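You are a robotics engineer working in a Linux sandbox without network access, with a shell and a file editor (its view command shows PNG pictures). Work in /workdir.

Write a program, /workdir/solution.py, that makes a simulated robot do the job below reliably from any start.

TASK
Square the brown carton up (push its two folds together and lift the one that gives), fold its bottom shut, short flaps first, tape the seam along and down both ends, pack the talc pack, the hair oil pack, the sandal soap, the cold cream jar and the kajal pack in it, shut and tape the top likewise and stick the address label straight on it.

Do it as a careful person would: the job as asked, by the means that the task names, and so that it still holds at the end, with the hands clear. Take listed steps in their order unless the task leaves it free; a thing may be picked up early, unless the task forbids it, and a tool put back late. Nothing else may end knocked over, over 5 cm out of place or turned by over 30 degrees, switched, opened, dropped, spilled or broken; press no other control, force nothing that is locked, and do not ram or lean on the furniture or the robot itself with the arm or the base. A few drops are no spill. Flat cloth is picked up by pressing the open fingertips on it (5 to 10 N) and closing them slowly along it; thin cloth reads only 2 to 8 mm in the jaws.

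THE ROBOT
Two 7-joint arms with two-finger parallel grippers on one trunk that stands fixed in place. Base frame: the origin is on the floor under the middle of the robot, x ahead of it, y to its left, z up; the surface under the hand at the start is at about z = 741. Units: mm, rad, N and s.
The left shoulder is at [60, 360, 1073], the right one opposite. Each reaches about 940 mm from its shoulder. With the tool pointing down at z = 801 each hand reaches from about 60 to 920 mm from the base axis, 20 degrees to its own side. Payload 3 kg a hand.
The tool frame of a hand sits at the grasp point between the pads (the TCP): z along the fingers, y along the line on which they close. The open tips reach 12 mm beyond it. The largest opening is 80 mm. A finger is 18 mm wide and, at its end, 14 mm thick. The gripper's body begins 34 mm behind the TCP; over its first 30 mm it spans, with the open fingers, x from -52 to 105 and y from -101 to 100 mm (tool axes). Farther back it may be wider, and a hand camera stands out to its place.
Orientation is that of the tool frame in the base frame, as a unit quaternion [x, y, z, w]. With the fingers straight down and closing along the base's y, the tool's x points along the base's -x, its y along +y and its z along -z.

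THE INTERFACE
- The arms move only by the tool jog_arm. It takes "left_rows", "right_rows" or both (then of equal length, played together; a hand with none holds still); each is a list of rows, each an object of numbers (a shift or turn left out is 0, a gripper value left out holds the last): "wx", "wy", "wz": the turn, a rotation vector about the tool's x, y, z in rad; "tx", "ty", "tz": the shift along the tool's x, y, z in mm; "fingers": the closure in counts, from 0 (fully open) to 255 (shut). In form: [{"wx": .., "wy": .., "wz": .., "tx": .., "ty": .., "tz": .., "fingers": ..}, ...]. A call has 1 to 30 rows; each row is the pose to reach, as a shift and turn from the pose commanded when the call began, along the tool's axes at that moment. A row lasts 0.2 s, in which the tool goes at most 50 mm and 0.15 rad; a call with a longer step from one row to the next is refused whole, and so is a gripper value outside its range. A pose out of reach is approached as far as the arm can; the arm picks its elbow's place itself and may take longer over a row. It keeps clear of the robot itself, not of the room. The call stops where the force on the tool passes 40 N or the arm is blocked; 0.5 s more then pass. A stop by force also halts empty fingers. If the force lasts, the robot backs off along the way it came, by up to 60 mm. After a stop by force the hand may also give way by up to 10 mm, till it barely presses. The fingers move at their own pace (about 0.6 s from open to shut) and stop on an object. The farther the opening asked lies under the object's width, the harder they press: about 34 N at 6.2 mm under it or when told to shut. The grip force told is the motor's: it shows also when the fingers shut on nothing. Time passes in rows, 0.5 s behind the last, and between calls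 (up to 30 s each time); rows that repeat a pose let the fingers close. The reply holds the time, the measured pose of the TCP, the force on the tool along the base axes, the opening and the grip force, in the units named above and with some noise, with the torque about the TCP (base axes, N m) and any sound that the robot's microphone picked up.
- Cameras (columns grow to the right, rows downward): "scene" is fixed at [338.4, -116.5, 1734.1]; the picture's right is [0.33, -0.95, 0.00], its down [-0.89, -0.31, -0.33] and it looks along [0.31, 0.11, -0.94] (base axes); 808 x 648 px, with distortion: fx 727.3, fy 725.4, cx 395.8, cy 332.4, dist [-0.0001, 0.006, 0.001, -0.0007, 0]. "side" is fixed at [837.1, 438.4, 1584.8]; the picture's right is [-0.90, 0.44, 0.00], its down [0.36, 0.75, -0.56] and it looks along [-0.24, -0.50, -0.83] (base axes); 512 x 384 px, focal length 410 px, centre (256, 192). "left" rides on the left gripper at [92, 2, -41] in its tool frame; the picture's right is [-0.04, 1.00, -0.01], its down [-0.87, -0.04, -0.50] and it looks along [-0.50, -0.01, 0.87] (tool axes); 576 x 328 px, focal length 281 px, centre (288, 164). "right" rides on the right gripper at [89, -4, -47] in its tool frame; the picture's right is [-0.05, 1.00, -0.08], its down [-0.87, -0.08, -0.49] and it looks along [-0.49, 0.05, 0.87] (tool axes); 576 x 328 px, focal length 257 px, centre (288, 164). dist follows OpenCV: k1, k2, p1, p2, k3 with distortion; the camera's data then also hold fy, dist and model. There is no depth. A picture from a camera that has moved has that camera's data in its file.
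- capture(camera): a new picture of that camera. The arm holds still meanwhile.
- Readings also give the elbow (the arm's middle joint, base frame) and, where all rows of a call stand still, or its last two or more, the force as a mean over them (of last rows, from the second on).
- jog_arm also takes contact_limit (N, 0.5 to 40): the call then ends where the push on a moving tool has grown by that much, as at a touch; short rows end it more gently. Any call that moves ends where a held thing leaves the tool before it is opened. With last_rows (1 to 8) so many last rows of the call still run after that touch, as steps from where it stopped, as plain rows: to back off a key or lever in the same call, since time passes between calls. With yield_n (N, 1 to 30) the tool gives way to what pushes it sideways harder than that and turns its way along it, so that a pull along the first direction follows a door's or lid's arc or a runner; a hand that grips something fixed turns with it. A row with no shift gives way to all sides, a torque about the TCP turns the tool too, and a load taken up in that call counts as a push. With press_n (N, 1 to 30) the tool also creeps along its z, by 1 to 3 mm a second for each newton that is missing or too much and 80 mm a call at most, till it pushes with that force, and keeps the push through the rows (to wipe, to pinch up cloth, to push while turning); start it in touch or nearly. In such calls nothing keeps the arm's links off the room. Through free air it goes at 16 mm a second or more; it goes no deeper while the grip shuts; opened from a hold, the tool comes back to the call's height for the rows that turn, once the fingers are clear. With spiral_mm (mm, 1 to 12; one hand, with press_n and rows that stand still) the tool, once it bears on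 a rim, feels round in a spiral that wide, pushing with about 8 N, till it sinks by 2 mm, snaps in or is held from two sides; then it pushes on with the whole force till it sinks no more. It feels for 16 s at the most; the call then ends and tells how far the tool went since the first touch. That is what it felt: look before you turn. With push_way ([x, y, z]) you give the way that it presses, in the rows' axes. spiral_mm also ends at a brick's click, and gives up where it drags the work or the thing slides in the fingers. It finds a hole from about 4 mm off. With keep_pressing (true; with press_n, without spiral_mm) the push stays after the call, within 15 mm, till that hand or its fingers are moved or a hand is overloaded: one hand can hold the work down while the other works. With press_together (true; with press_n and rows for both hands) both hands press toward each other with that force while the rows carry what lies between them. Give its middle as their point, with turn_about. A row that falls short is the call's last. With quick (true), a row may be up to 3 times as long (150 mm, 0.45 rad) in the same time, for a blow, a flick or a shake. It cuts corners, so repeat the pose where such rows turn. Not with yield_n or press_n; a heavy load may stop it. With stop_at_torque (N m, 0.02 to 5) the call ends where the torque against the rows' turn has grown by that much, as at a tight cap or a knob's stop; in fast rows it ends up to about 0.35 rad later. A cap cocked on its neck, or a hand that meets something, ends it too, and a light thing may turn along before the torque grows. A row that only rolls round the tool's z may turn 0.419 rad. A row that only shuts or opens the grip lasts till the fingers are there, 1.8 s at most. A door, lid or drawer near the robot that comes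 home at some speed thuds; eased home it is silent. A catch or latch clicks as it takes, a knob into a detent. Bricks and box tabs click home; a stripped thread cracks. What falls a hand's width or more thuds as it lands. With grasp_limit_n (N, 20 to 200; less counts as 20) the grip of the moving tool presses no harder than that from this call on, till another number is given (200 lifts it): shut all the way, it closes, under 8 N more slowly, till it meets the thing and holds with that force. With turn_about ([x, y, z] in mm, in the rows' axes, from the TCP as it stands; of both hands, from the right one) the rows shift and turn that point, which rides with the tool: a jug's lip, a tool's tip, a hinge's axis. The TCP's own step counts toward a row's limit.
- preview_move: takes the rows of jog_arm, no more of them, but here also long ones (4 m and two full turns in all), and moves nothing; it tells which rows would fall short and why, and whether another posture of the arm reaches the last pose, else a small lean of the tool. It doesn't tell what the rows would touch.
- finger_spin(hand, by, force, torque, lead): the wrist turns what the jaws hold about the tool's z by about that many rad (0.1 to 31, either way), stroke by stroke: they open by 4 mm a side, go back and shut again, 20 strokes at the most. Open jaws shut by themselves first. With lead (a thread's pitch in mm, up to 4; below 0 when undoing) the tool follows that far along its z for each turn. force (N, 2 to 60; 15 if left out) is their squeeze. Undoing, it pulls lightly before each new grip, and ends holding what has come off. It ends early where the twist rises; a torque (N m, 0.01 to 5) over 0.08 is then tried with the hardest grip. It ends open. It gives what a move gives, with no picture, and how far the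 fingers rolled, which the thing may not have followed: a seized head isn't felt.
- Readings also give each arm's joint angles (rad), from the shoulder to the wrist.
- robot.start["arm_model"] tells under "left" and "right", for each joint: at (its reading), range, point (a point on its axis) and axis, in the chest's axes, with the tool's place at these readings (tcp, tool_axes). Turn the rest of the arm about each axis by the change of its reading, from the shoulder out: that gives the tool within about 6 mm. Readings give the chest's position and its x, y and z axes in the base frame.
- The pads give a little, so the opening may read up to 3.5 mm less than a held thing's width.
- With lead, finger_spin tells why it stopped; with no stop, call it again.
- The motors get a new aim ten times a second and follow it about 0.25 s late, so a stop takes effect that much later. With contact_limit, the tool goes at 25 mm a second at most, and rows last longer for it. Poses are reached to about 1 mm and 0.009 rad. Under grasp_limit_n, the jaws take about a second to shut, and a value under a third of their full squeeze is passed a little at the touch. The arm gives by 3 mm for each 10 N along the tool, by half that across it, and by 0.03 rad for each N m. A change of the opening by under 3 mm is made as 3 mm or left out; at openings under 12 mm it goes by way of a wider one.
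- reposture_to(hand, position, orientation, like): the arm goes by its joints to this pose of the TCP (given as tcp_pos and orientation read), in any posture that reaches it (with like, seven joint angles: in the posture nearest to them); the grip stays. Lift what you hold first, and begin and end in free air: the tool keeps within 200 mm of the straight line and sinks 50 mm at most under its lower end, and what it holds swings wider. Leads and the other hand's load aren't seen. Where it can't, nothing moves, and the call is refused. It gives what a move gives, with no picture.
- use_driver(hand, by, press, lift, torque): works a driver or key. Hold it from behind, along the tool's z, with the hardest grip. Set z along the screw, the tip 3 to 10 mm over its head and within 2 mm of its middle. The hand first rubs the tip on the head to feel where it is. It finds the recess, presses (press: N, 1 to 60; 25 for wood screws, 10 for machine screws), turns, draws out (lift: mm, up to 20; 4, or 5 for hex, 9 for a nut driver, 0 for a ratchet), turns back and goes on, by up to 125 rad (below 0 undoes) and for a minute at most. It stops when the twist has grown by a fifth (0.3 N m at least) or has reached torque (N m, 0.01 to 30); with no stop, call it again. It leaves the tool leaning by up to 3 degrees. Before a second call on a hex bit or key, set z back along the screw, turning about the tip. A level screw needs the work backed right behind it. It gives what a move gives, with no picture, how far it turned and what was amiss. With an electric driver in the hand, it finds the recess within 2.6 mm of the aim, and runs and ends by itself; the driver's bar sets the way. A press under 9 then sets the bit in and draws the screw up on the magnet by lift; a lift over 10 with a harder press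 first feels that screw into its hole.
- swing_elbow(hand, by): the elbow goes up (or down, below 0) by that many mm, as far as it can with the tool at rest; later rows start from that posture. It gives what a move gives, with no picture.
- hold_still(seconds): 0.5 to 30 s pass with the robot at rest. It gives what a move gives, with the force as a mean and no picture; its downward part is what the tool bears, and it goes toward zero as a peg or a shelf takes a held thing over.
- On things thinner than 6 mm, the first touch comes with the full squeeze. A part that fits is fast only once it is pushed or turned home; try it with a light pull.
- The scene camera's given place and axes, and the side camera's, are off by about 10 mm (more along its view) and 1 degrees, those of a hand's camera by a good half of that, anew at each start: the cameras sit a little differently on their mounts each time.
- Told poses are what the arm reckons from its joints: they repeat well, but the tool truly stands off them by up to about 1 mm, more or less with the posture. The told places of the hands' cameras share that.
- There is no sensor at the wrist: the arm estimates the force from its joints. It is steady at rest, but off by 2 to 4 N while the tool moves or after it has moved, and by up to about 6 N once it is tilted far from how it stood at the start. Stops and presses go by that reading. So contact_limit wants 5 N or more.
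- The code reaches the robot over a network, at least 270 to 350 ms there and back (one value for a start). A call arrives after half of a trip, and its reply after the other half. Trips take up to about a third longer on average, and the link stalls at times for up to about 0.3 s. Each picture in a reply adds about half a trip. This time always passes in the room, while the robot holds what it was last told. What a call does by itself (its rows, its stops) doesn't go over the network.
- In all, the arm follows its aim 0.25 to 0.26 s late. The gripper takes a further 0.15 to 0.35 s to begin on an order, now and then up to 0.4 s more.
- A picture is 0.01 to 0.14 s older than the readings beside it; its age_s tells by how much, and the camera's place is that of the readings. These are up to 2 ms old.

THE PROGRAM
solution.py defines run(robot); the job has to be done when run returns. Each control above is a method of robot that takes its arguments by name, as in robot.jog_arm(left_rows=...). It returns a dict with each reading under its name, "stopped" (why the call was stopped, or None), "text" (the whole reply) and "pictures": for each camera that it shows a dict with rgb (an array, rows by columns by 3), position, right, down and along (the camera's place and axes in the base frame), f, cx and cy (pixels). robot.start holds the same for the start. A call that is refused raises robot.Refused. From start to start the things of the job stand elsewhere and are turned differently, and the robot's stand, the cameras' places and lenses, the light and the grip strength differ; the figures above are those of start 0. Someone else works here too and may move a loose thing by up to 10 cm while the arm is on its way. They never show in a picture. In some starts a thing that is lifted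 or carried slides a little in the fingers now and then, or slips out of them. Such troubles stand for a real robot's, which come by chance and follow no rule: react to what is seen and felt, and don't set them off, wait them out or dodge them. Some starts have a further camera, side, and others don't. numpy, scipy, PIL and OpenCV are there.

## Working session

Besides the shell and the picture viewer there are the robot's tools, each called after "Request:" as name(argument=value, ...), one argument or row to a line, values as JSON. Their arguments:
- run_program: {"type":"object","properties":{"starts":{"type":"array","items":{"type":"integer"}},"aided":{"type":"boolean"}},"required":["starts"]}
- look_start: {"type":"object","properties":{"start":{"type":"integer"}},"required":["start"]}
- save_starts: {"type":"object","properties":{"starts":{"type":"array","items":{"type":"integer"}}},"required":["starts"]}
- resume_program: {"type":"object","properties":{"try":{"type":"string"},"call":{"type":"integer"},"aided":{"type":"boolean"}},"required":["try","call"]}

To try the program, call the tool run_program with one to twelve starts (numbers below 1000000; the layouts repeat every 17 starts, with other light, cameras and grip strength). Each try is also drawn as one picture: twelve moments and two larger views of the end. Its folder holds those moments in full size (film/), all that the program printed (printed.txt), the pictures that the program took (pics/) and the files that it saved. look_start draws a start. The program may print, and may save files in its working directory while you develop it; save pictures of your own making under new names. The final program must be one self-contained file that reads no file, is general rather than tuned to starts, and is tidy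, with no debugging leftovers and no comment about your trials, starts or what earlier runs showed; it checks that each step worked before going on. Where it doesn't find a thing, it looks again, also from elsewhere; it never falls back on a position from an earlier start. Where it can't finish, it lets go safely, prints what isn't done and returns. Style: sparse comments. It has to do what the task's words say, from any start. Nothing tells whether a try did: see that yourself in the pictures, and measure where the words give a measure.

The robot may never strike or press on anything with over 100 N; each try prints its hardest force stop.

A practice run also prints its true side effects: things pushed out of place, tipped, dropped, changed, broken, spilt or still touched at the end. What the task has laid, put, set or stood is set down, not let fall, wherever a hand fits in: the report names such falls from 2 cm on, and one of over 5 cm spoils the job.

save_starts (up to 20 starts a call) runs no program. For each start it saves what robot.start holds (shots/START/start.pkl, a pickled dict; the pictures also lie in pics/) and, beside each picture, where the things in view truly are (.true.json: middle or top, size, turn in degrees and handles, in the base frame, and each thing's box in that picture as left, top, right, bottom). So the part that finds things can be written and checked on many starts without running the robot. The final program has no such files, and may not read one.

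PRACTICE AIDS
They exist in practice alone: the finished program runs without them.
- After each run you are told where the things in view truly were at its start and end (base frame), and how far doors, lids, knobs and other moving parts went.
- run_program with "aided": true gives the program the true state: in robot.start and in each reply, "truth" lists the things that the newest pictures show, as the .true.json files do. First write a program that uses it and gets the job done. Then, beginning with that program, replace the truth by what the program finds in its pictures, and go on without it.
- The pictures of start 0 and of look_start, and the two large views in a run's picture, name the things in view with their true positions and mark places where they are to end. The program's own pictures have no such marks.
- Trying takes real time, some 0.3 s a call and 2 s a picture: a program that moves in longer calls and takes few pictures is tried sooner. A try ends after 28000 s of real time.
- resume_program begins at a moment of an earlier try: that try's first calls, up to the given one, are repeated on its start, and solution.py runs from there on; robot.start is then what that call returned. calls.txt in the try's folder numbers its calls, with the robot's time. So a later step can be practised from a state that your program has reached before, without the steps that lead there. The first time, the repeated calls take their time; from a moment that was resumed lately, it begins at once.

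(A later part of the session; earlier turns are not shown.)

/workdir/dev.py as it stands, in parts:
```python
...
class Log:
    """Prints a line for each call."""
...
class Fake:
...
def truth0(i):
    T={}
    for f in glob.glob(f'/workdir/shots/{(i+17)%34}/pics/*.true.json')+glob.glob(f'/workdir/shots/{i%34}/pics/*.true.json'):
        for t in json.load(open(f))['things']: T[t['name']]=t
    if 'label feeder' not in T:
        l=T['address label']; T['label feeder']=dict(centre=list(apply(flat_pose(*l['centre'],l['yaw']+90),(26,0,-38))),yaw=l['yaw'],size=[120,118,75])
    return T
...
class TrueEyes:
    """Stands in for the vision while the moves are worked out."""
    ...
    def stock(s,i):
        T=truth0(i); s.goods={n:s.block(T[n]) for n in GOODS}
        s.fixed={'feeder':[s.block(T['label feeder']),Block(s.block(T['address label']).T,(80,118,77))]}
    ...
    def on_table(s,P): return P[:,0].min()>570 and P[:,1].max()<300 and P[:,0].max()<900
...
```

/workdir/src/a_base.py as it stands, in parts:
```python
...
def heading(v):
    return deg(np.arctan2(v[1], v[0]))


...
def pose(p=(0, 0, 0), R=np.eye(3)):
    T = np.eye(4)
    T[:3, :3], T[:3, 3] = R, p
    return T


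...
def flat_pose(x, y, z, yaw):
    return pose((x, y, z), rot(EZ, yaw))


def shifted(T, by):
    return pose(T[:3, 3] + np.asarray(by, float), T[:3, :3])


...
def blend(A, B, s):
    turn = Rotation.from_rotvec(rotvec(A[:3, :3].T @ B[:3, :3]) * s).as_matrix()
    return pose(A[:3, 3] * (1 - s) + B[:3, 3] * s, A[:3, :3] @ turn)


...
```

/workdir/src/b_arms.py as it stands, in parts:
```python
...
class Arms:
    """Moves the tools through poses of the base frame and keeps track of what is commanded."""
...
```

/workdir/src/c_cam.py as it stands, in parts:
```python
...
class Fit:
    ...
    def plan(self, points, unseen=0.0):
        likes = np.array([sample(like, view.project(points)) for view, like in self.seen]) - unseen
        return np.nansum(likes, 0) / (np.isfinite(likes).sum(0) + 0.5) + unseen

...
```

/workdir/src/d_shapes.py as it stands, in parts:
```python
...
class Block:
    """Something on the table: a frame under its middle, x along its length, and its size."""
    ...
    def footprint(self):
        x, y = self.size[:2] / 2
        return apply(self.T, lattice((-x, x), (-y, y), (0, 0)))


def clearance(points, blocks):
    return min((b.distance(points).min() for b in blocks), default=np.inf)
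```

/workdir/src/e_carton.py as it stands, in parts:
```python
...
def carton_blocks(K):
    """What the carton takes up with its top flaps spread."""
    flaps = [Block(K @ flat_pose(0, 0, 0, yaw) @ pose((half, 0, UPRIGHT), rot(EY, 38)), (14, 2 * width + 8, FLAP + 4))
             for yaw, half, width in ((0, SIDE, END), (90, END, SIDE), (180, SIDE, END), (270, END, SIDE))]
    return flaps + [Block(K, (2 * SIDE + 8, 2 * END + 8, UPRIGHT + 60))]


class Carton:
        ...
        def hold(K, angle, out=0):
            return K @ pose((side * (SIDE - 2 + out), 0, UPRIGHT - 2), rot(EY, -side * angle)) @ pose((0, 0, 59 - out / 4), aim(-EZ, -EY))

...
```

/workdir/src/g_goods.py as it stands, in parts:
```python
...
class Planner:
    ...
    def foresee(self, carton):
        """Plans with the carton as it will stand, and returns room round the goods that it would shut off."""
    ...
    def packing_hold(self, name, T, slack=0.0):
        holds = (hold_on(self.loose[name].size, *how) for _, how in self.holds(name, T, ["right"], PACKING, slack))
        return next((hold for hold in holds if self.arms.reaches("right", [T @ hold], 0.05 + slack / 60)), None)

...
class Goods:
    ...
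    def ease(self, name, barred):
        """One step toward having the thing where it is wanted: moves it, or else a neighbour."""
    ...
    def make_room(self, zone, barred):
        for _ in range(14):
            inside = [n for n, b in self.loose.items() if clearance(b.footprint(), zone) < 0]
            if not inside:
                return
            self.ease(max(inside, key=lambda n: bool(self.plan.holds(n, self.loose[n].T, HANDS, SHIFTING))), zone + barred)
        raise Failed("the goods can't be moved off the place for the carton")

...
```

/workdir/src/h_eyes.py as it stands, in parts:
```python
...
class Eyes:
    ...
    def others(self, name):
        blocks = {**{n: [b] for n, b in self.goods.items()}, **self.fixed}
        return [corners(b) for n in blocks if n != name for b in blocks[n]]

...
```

View /workdir/v/a.png

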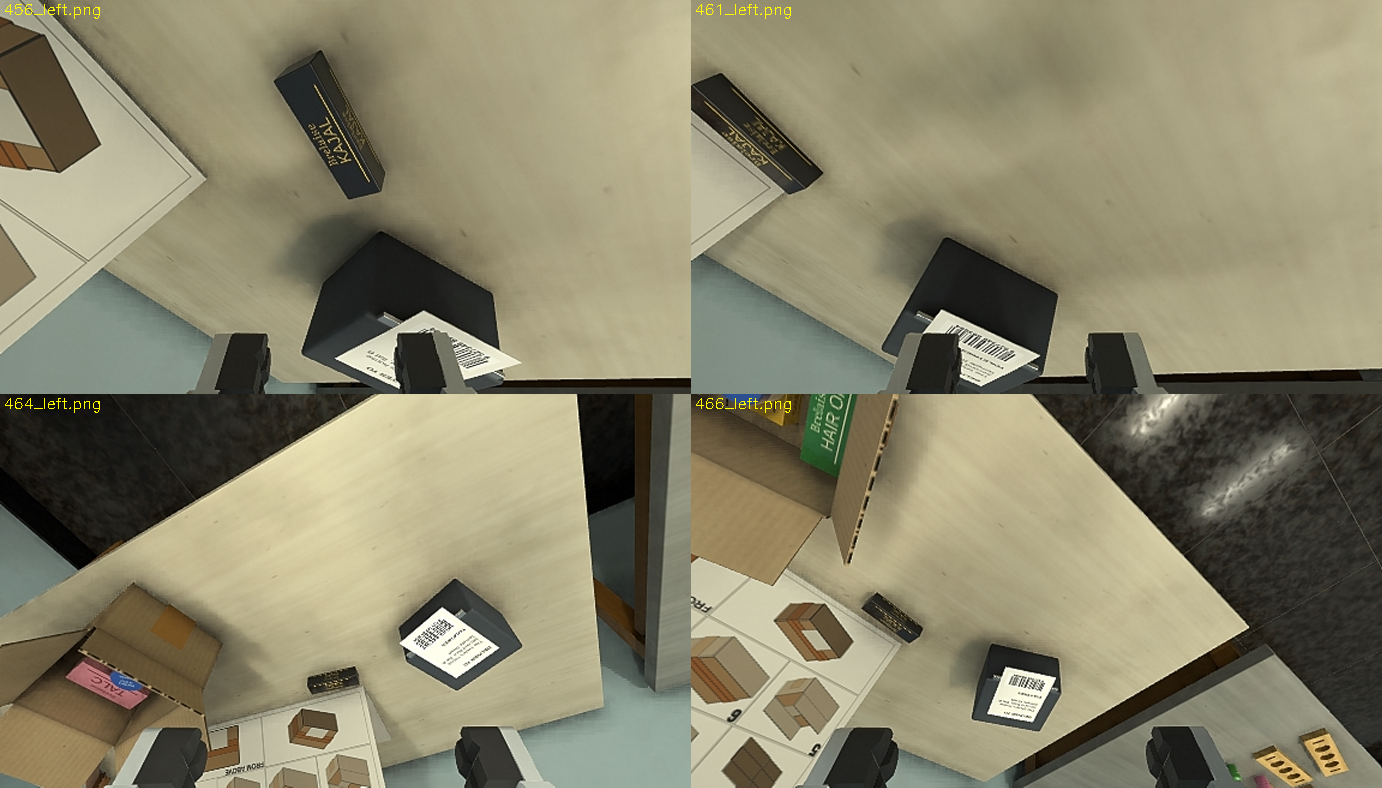

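View /workdir/runs/082_start113/film/11_910s.png

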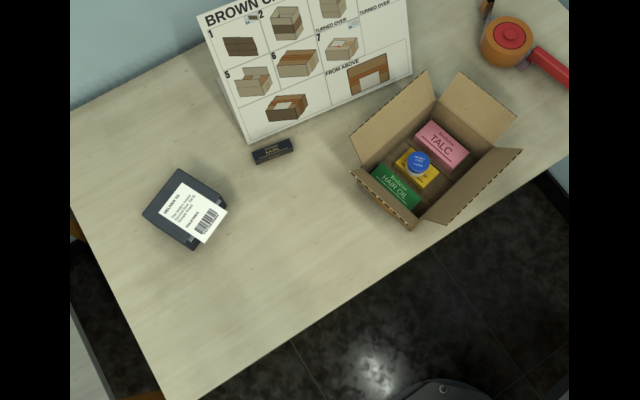

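```bash
cd /workdir; sed -n 66,70p runs/082_start113/log.txt | cut -c1-150; grep -A3 "\[270\] see talc" runs/082_start39/log.txt | cut -c1-150; sed -n 53,58p runs/082_start113/log.txt | cut -c1-150; grep -B2 -A2 drawn runs/082_start13/log.txt | cut -c1-150; cat runs/082_start113/printed.txt | head -3 | cut -c1-300; ls runs/082_start113
```

```text
== 14 pack the kajal pack [396] 870s real 706
   [402] see kajal pack 826 3 76 [86 24 20] q89 e(-1.3 -0.0 0.3)
   drawn to [731.1  57.5]
   [407] see kajal pack 872 117 95 [86 24 20] q2 e(-162.0 -74.0 21.4)
   [412] see kajal pack 900 -59 74 [86 24 20] q99 e(-0.2 1.2 -0.2)
   [270] see talc pack 832 182 17 [103  52  31] q97 e(0.6 0.5 -0.5)
   drawn to [824.2 146.1]
   [275] see talc pack 863 111 18 [103  51  31] q100 e(1.6 0.6 -0.1)
   [279] see talc pack 863 111 18 [104  52  31] q100 e(1.5 0.1 -0.2)
   widen False
   [333] see sandal soap 746 90 110 [81 51 28] q100 e(0.2 0.0 0.0)
  [335] 745.8 jog_arm  L [712.  118.1 768.9] F[ 0.7  0.7 -0.2] w40.2 STOP stopped in row 18 (left hand): touch
   drawn to [696.8  90.3]
   [338] see sandal soap 698 91 111 [81 51 28] q100 e(0.1 0.4 -0.5)
   [345] see sandal soap 699 90 110 [81 52 28] q100 e(0.9 0.2 -0.5)
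   [290] see talc pack 845 -1 -8 [99 49 28] q100 e(-0.4 -0.5 0.3)
  [292] 687.4 jog_arm  L [802.3  23.3 770.3] F[ 1.3 -0.1  0.6] w40.8 STOP stopped in row 18 (left hand): touch
   drawn to [736.1  -1. ]
   [295] see talc pack 737 -1 -7 [99 49 28] q100 e(-0.3 -0.2 0.0)
   [301] see talc pack 738 -1 -7 [99 50 29] q99 e(1.4 0.7 0.1)
Trying to pack the kajal pack: no hand gets at the kajal pack.
Trying to pack the kajal pack: no hand gets at the kajal pack.
Trying to pack the kajal pack: no hand gets at the kajal pack.
calls.txt
film
film.png
log.txt
pics
printed.txt
solution.py
state01.pkl
state02.pkl
state03.pkl
state04.pkl
state05.pkl
state06.pkl
state07.pkl
state08.pkl
state09.pkl
state10.pkl
state11.pkl
state12.pkl
state13.pkl
state14.pkl
```

```bash
cd /workdir
cat > exp/plansim.py <<'E'
import sys; sys.path.insert(0,'/workdir')
from dev import *
class Sim(Goods):
    def trouble(s,name):
        if name!=s.target: return False
        s.target=None; t=s.loose[name]
        for _ in range(200):
            b=Block(shifted(t.T,s.rng.uniform(50,100)*rot(EZ,s.rng.uniform(0,360))[:,0]),t.size)
            if np.hypot(b.T[0,3]-60,abs(b.T[1,3])-360)<905 and s.eyes.on_table(b.footprint()) and clearance(b.footprint(),s.plan.others(name))>10:
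                s.loose[name]=b; s.log.append(f"M:{name.split()[-2]}>{b.T[0,3]:.0f},{b.T[1,3]:.0f}"); return True
    def shift(s,name,hand,hold,down,spot):
        if not s.trouble(name): s.log.append(f"S{hand[0]}:{name.split()[-2]}>{spot[0,3]:.0f},{spot[1,3]:.0f}"); s.loose[name]=Block(spot,s.loose[name].size)
    def draw(s,name,hand,hold,o,spot):
        if not s.trouble(name): s.log.append(f"D{hand[0]}:{name.split()[-2]}>{spot[0,3]:.0f},{spot[1,3]:.0f}(t{deg(np.arccos(-hold[2,2])):.0f})"); s.loose[name]=Block(spot,s.loose[name].size)
for i in eval(sys.argv[1]):
    t0=time.time(); r=Log(Fake(i%17),2); A=Arms(r); E=TrueEyes(A); T=truth0(i%17); E.table=T['talc pack']['foot_top_z'][0]; E.stock(i%17); A.high=E.table+315
    x0=min(b.footprint()[:,0].min() for b in E.goods.values()); y1=max(310,T['label feeder']['centre'][1]+150); E.on_table=lambda Q:Q[:,0].min()>min(x0,555)-1 and Q[:,1].max()<y1
    P=Sim(A,E); P.log=[]; t=T['brown carton']; E.fixed['carton']=[Block(flat_pose(*t['centre'][:2],E.table,t['yaw']+90)@pose((0,-75,0)),(248,370,13))]
    P.rng=np.random.default_rng(i); P.target=GOODS[i//17%5] if i>=17 else None
    W=flat_pose(680 if x0>545 else 660,-280 if y1<440 else -240,E.table,8)
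    try:
        zone=[Block(W,(270,500,100))]+P.plan.foresee(carton_blocks(W)); F=E.fixed['carton'][0].T; G=W@pose((0,-40,0))
        P.make_room([Block(blend(F,G,u),(256,378,13)) for u in np.linspace(0.15,1,7)],zone); P.log.append('|')
        E.fixed['carton'][0].T=G; P.make_room(zone,[]); P.log.append('||')
        E.fixed['carton']=carton_blocks(W); P.plan.later=P.plan
        for n in GOODS:
            for k in range(9):
                if P.plan.packing_hold(n,P.loose[n].T) is None: P.ease(n,[])
                elif not P.trouble(n): P.loose.pop(n); P.log.append('ok'); break
            else: P.log.append('LOOP '+n); break
    except Failed as e: P.log.append('FAIL '+str(e))
    if len(sys.argv)>2 or any(l[:4] in('FAIL','LOOP') for l in P.log): print(i,i%17,*P.log,f'{time.time()-t0:.0f}s',*[f"{b.T[:2,3].round()}{heading(b.T[:,0]):.0f}" for b in list(P.loose.values())[:1]+E.fixed['feeder'][:1]*bool(P.loose)],flush=True)
E
time python exp/plansim.py 'range(17)' v
```

```text
0 0 | || ok Dl:oil>773,-1(t14) ok ok ok ok 1s
1 1 | Sl:sandal>700,40 Dr:talc>829,-75(t23) Dr:talc>804,-100(t14) Sr:talc>600,100 || ok Dl:oil>787,-26(t14) Sl:oil>760,-60 ok ok ok ok 6s
2 2 | || Dl:talc>854,145(t14) Sl:talc>760,80 ok ok Sl:sandal>560,300 ok Sl:cream>560,300 ok Dl:kajal>590,206(t14) ok 3s
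3 3 | Sl:kajal>580,0 Dr:talc>760,-43(t28) Dl:sandal>750,71(t14) Sl:talc>660,220 || ok Sl:oil>640,160 ok ok ok ok 23s
4 4 | || Dl:talc>830,139(t28) Sl:talc>780,20 ok ok Sl:sandal>600,200 ok Sl:cream>640,240 ok ok 2s
5 5 | || Dl:talc>823,147(t14) Sl:talc>760,40 ok Sl:oil>700,160 ok Sl:sandal>560,140 ok Sl:cream>540,320 ok Sl:kajal>600,240 ok 3s
6 6 | Sr:talc>620,20 Sr:kajal>600,260 || ok ok ok ok ok 2s
7 7 | || Sl:talc>760,-40 ok ok Sl:sandal>620,260 ok Sl:cream>700,180 ok ok 4s
8 8 | Sl:talc>680,20 Sl:oil>580,240 || ok ok ok Sl:cream>660,200 ok Sr:kajal>760,-60 ok 2s
9 9 Sr:cream>660,100 | Sr:talc>620,180 Dr:sandal>788,-15(t21) Sr:sandal>760,40 || ok ok ok ok Sl:kajal>680,200 ok 4s
10 10 | Sl:oil>740,40 Sr:sandal>600,160 Sl:oil>600,260 Dl:kajal>809,-15(t23) Sr:kajal>760,20 || ok ok ok ok ok 4s
11 11 | || Sl:talc>640,200 ok ok Dl:sandal>696,90(t14) ok Sl:cream>700,180 ok Dl:kajal>731,57(t17) Sl:kajal>740,60 ok 3s
12 12 | || Sl:talc>640,240 ok ok Sl:kajal>660,140 FAIL no hand gets at the sandal soap 14s [910. 117.]172 [893. 224.]-87
13 13 | Sl:oil>600,20 Sl:kajal>700,80 || Dl:talc>736,-1(t17) ok ok ok ok ok 2s
14 14 | Sl:oil>620,220 Dr:talc>854,-85(t14) Sr:talc>660,20 Dr:sandal>780,-30(t14) Sl:sandal>780,260 || ok ok Sl:sandal>640,240 ok ok Dl:kajal>632,216(t14) Sl:kajal>640,220 ok 6s
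15 15 Sr:kajal>620,160 | Sl:oil>700,20 || Dl:talc>756,-62(t23) Sl:talc>780,-60 ok ok Sl:sandal>640,240 ok ok ok 3s
16 16 | || Sl:oil>580,40 Sl:talc>780,60 ok ok Sl:sandal>640,100 ok ok ok 3s
real	1m26.024s
user	1m26.072s
sys	0m0.084s
```

```bash
cd /workdir && wc -l src/*.py dev.py && cat src/a_base.py src/a_kin.py src/b_arms.py
```

```text
   99 src/a_base.py
   88 src/a_kin.py
  175 src/b_arms.py
  207 src/c_cam.py
   44 src/d_shapes.py
  262 src/e_carton.py
  103 src/f_tape.py
  238 src/g_goods.py
  245 src/h_eyes.py
  172 src/i_job.py
  254 dev.py
 1887 total
import re
from itertools import combinations, product

import cv2
import numpy as np
from scipy import ndimage
from scipy.optimize import least_squares
from scipy.spatial.transform import Rotation

HANDS = ("left", "right")
EX, EY, EZ = np.eye(3)
rad, deg = np.radians, np.degrees
SIDES = tuple(zip(HANDS, (1, -1)))
TABLE = 741.0


class Failed(Exception):
    pass


class Unseen(Failed):
    pass


# ---------------------------------------------------------------- geometry

def unit(v):
    v = np.asarray(v, float)
    return v / np.linalg.norm(v)


def sin(angle):
    return np.sin(rad(angle))


def cos(angle):
    return np.cos(rad(angle))


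def wrap(angle, period=360.0):
    return (angle + period / 2) % period - period / 2


def heading(v):
    return deg(np.arctan2(v[1], v[0]))


def rot(axis, angle):
    return cv2.Rodrigues(unit(axis) * rad(angle))[0]


def pose(p=(0, 0, 0), R=np.eye(3)):
    T = np.eye(4)
    T[:3, :3], T[:3, 3] = R, p
    return T


def inv(T):
    return pose(-T[:3, :3].T @ T[:3, 3], T[:3, :3].T)


def apply(T, points):
    return np.asarray(points, float) @ T[:3, :3].T + T[:3, 3]


def flat_pose(x, y, z, yaw):
    return pose((x, y, z), rot(EZ, yaw))


def shifted(T, by):
    return pose(T[:3, 3] + np.asarray(by, float), T[:3, :3])


def turn_about(point, axis, angle):
    R = rot(axis, angle)
    return pose(np.asarray(point, float) - R @ point, R)


def aim(z, x):
    """Tool axes with the fingers along z and the camera's side toward x."""
    z = unit(z)
    y = unit(np.cross(z, x))
    return np.column_stack([np.cross(y, z), y, z])


def rotvec(R):
    return Rotation.from_matrix(R).as_rotvec()


def gap(A, B):
    return np.linalg.norm(A[:3, 3] - B[:3, 3]), np.linalg.norm(rotvec(A[:3, :3].T @ B[:3, :3]))


def blend(A, B, s):
    turn = Rotation.from_rotvec(rotvec(A[:3, :3].T @ B[:3, :3]) * s).as_matrix()
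    return pose(A[:3, 3] * (1 - s) + B[:3, 3] * s, A[:3, :3] @ turn)


DOWN = aim(-EZ, -EX)


class Chain:
    """One arm's joints, to foresee what it can reach."""

    def __init__(self, model, chest):
        self.zero = np.array(model["at"])
        self.low, self.high = np.array(model["range"]).T
        self.points = apply(chest, model["point"])
        self.axes = np.array([chest[:3, :3] @ unit(a) for a in model["axis"]])
        self.skew = np.array([np.cross(np.eye(3), a) for a in self.axes])
        self.skew2 = self.skew @ self.skew
        self.tool = chest @ pose(model["tcp"], Rotation.from_matrix(np.array(model["tool_axes"]).T).as_matrix())
        self.shoulder = self.points[0]
        self.low[3] = max(self.low[3], 0.55)
        self.wary = np.array([0.1, 0.1, 0.1, 0, 0.1, 0.1, 0.2])

    def forward(self, q):
        d = (q - self.zero)[:, None, None]
        turns = np.eye(3) + np.sin(d) * self.skew + (1 - np.cos(d)) * self.skew2
        R, p = np.eye(3), np.zeros(3)
        points, axes = np.empty((7, 3)), np.empty((7, 3))
        for i in range(7):
            points[i], axes[i] = R @ self.points[i] + p, R @ self.axes[i]
            R = R @ turns[i]
            p = points[i] - R @ self.points[i]
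        return pose(p, R) @ self.tool, points, axes

    def wrist(self, T):
        back = T[:3, 3] - 207 * T[:3, 2]
        toward = self.shoulder - back
        return back + 88 * unit(toward - toward @ T[:3, 2] * T[:3, 2])

    def span(self, T):
        """From the shoulder to the wrist; the stretched arm has 720."""
        return np.linalg.norm(self.wrist(T) - self.shoulder)

    def solve(self, goal, q, steps=25):
        """Joint angles near q for that pose, and by how many mm they miss it."""
        q = q.copy()
        for k in range(steps + 1):
            T, points, axes = self.forward(q)
            error = np.r_[(goal[:3, 3] - T[:3, 3]) / 300, cv2.Rodrigues(goal[:3, :3] @ T[:3, :3].T)[0][:, 0]]
            miss = 300 * np.linalg.norm(error)
            if k == steps or (miss < 0.5 and k >= 2):
                return q, miss
            J = np.vstack([np.cross(axes, T[:3, 3] - points).T / 300, axes.T])
            ease = 0.3 * (np.maximum(self.low + 0.5 - q, 0) - np.maximum(q - self.high + 0.5, 0)) * (k < steps - 8)
            for _ in range(2):
                back = J.T @ np.linalg.inv(J @ J.T + 0.002 * np.eye(6))
                dq = back @ error + ease - back @ (J @ ease)
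                ended = ((q <= self.low) & (dq < 0)) | ((q >= self.high) & (dq > 0))
                if not ended.any():
                    break
                J[:, ended] = 0
            q = np.clip(q + dq / max(1.0, np.abs(dq).max() / 0.3), self.low, self.high)

    def follow(self, q, poses):
        """The posture at the end of the way, and the least room on it; below 0 if the way fails."""
        room, here = 9.0, self.forward(q)[0]
        for goal in poses:
            d, a = gap(here, goal)
            n = int(max(d / 80, a / 0.3)) + 1
            for i in range(n):
                q, miss = self.solve(blend(here, goal, (i + 1) / n), q)
                if miss > 1.5:
                    return q, -miss
                elbow = self.forward(q)[1][3] - self.shoulder
                room = min(room, max(0, (np.minimum(q - self.low, self.high - q) - self.wary).min()), (elbow[2] + 90) / 300,
                           0.15 + abs(q[5]) / 2)
            here = goal
        return q, room

    def posture(self, poses, near):
        """A posture at the first pose, with the elbow up, from which the others are best followed; and its room."""
        toward = rad(heading(poses[0][:3, 3] - 200 * poses[0][:3, 2] - self.shoulder))
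        side = np.sign(self.shoulder[1])
        seeds = [near] + [np.array([toward + side * swing, 0.5, -side * swing, 1.7, q5, 0.9, q7])
                          for swing in (0.0, 0.7) for q5 in (-1.3, 0.0, 1.3) for q7 in (-2.4, 0.8)]
        best = (-np.inf, near, -9.0)
        for seed in seeds:
            q, miss = self.solve(poses[0], seed, 50)
            if miss < 1.0:
                room = self.follow(q, poses)[1]
                score = min(room, 0.5) - 0.02 * np.abs(q - near).sum()
                if score > best[0]:
                    best = (score, q, room)
        return best[1:]


# ---------------------------------------------------------------- arms

class Arms:
    """Moves the tools through poses of the base frame and keeps track of what is commanded."""

    def __init__(self, robot):
        self.robot = robot
        self.last = robot.start
        self.cmd = {h: self.measured(h) for h in HANDS}
        chest = pose(self.last["chest position"], np.array(self.last["chest axes"]).T)
        self.chain = {h: Chain(self.last["arm_model"][h], chest) for h in HANDS}
        self.high = TABLE + 310
        self.heard, self.taken = [], {}

    def measured(self, hand):
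        return pose(self.last[hand + "_tcp_pos"], Rotation.from_quat(self.last[hand + "_orientation"]).as_matrix())

    def force(self, hand):
        return np.array(self.last[hand + "_force"], float)

    def width(self, hand):
        return self.last[hand + "_grip_width"]

    def joints(self, hand):
        return np.array(self.last[hand + "_joint angles"], float)

    def call(self, control, **args):
        reply = getattr(self.robot, control)(**args)
        self.last = {**self.last, **reply}
        for sounds in re.findall(r"heard: (.*)", reply["text"]):
            self.heard += re.findall(r"\w+", sounds)
        for hand in [h for h in self.taken if self.width(h) < 8 or "left the tool" in reply["text"] and h + "_rows" in args]:
            del self.taken[hand]
            self.resync(hand)
            raise Failed(f"what the {hand} hand held has slipped out")
        return reply

    def rows(self, hand, poses, openings):
        rows = []
        for T, opening in zip(poses, openings):
            D = inv(self.cmd[hand]) @ T
            row = dict(zip(("tx", "ty", "tz", "wx", "wy", "wz"), map(float, np.r_[D[:3, 3], rotvec(D[:3, :3])])))
            if opening is not None:
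                row["fingers"] = int(round(255 * (1 - np.clip(opening, 0, 80) / 80)))
            rows.append(row)
        return rows

    def move(self, ways, step=45.0, turn=0.14, opening=None, **options):
        """ways: a pose or a list of poses for each hand, or a list of such with one pose each.
        opening: one for all, or one for each pose. Returns why the move was stopped, or None."""
        if isinstance(ways, list):
            ways = {h: [w[h] for w in ways] for h in ways[0]}
        ways = {h: [w] if isinstance(w, np.ndarray) else list(w) for h, w in ways.items()}
        legs = max(map(len, ways.values()))
        ways = {h: [self.cmd[h]] + w + w[-1:] * (legs - len(w)) for h, w in ways.items()}
        dense, openings = {h: [] for h in ways}, []
        for k in range(legs):
            spans = [gap(w[k], w[k + 1]) for w in ways.values()]
            n = max(1, int(np.ceil(max(max(d / step, a / turn) for d, a in spans) - 1e-6)))
            openings += [opening[k] if np.ndim(opening) else opening] * n
            for h, w in ways.items():
                dense[h] += [blend(w[k], w[k + 1], (i + 1) / n) for i in range(n)]
        k = 0
        while k < len(openings):
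            part = {h: d[k:k + 30] for h, d in dense.items()}
            reply = self.call("jog_arm", **{h + "_rows": self.rows(h, d, openings[k:]) for h, d in part.items()}, **options)
            why = reply["stopped"] or ("out of reach" if "out of reach" in reply["text"] else None)
            for h, d in part.items():
                self.cmd[h] = d[-1]
                if why or "press_n" in options:
                    self.resync(h)
            row = re.search(r"stopped in row (\d+)", reply["text"])
            if why and "left the tool" not in reply["text"]:
                return why
            k += int(row.group(1)) if row else 30
        return None

    def resync(self, hand):
        self.cmd[hand] = self.measured(hand)

    def grip(self, hand, opening, **options):
        self.taken.pop(hand, None)
        self.move({hand: self.cmd[hand]}, opening=opening, **options)

    def take(self, hand, width, force):
        self.grip(hand, 0, grasp_limit_n=force)
        if abs(self.width(hand) + 1 - width) > 6:
            self.grip(hand, width + 16)
            raise Failed(f"the {hand} hand has missed its hold")
        self.taken[hand] = self.cmd[hand]

    def set_down(self, hand, goal, play=16):
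        self.go({hand: shifted(goal, 16 * EZ)}, step=22, turn=0.08)
        self.move({hand: shifted(goal, -EZ)}, step=4, contact_limit=8)
        self.grip(hand, self.width(hand) + play)
        self.go({hand: shifted(goal, 70 * EZ)}, step=22)

    def let_go(self):
        """Backs both hands off, and sets what they hold down where it was taken."""
        for hand in HANDS:
            self.resync(hand)
            if self.width(hand) < 8:
                self.grip(hand, 30)
            if hand not in self.taken and self.cmd[hand][2, 3] < self.high - 50:
                self.move({hand: self.cmd[hand] @ pose((0, 0, -50))}, step=10)
        for hand in sorted(HANDS, key=self.taken.__contains__):
            if hand in self.taken:
                self.bring(hand, [self.taken[hand]], step=22, turn=0.08)
                self.set_down(hand, self.taken[hand])
            self.rest(hand)

    def go(self, ways, **options):
        why = self.move(ways, **options)
        if why:
            raise Failed("a move was stopped: " + why)

    def reposture(self, hand, goal, q, depth=0):
        try:
            reply = self.call("reposture_to", hand=hand, position=goal[:3, 3].tolist(), like=q.tolist(),
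                              orientation=Rotation.from_matrix(goal[:3, :3]).as_quat().tolist())
        except self.robot.Refused as refusal:
            if depth > 2:
                raise Failed(f"the {hand} arm finds no way: {refusal}")
            chain, half = self.chain[hand], (self.joints(hand) + q) / 2
            middle = pose((self.cmd[hand][:3, 3] + goal[:3, 3]) / 2 + 40 * EZ, chain.forward(half)[0][:3, :3])
            half = chain.solve(middle, half, 40)[0]
            self.reposture(hand, chain.forward(half)[0], half, depth + 1)
            return self.reposture(hand, goal, q, depth + 1)
        self.cmd[hand] = goal
        if reply["stopped"]:
            self.resync(hand)
            raise Failed("a move was stopped: " + reply["stopped"])

    def above(self, hand, T):
        inward = unit((self.chain[hand].shoulder - T[:3, 3]) * (1, 1, 0))
        rise = max(self.high - T[2, 3], 0.0)
        return shifted(T, rise * (EZ + 0.12 * inward))

    def reaches(self, hand, way, room=0.05):
        return self.chain[hand].posture([self.above(hand, way[0])] + way, self.joints(hand))[1] > room

    def bring(self, hand, way, opening=None, **options):
        """Takes the hand over everything to above the way's start, in a posture that can follow the way."""
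        chain, goal = self.chain[hand], self.above(hand, way[0])
        if self.cmd[hand][2, 3] < self.high - 1:
            why = self.move({hand: self.above(hand, self.cmd[hand])}, **options)
            if why and (why != "out of reach" or self.cmd[hand][2, 3] < self.high - 200):
                raise Failed("a move was stopped: " + why)
        room = chain.follow(self.joints(hand), [goal] + way)[1]
        if gap(self.cmd[hand], goal)[1] > 2.6:
            room = -1.0
        q, best = chain.posture([goal] + way, self.joints(hand)) if room < 0.3 else (None, room)
        if max(room, best) < 0:
            raise Failed(f"the {hand} hand can't reach {way[0][:3, 3].round()}")
        if room < 0 or room < best - 0.1:
            self.reposture(hand, goal, q)
        why = self.move({hand: goal}, opening=opening, **options)
        if why == "out of reach":
            self.reposture(hand, goal, chain.posture([goal] + way, self.joints(hand))[0])
            why = self.move({hand: goal}, opening=opening, **options)
        if why:
            raise Failed("a move was stopped: " + why)

    def bring_both(self, ways, opening):
        for hand in HANDS:
            self.bring(hand, [w[hand] for w in ways], opening)
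        self.go(ways[0], step=35)

    def rest(self, hand):
        side = 1 if hand == "left" else -1
        place = pose((430, side * 520, self.high + 20), DOWN)
        if gap(self.cmd[hand], place)[0] > 20:
            self.bring(hand, [place])
```

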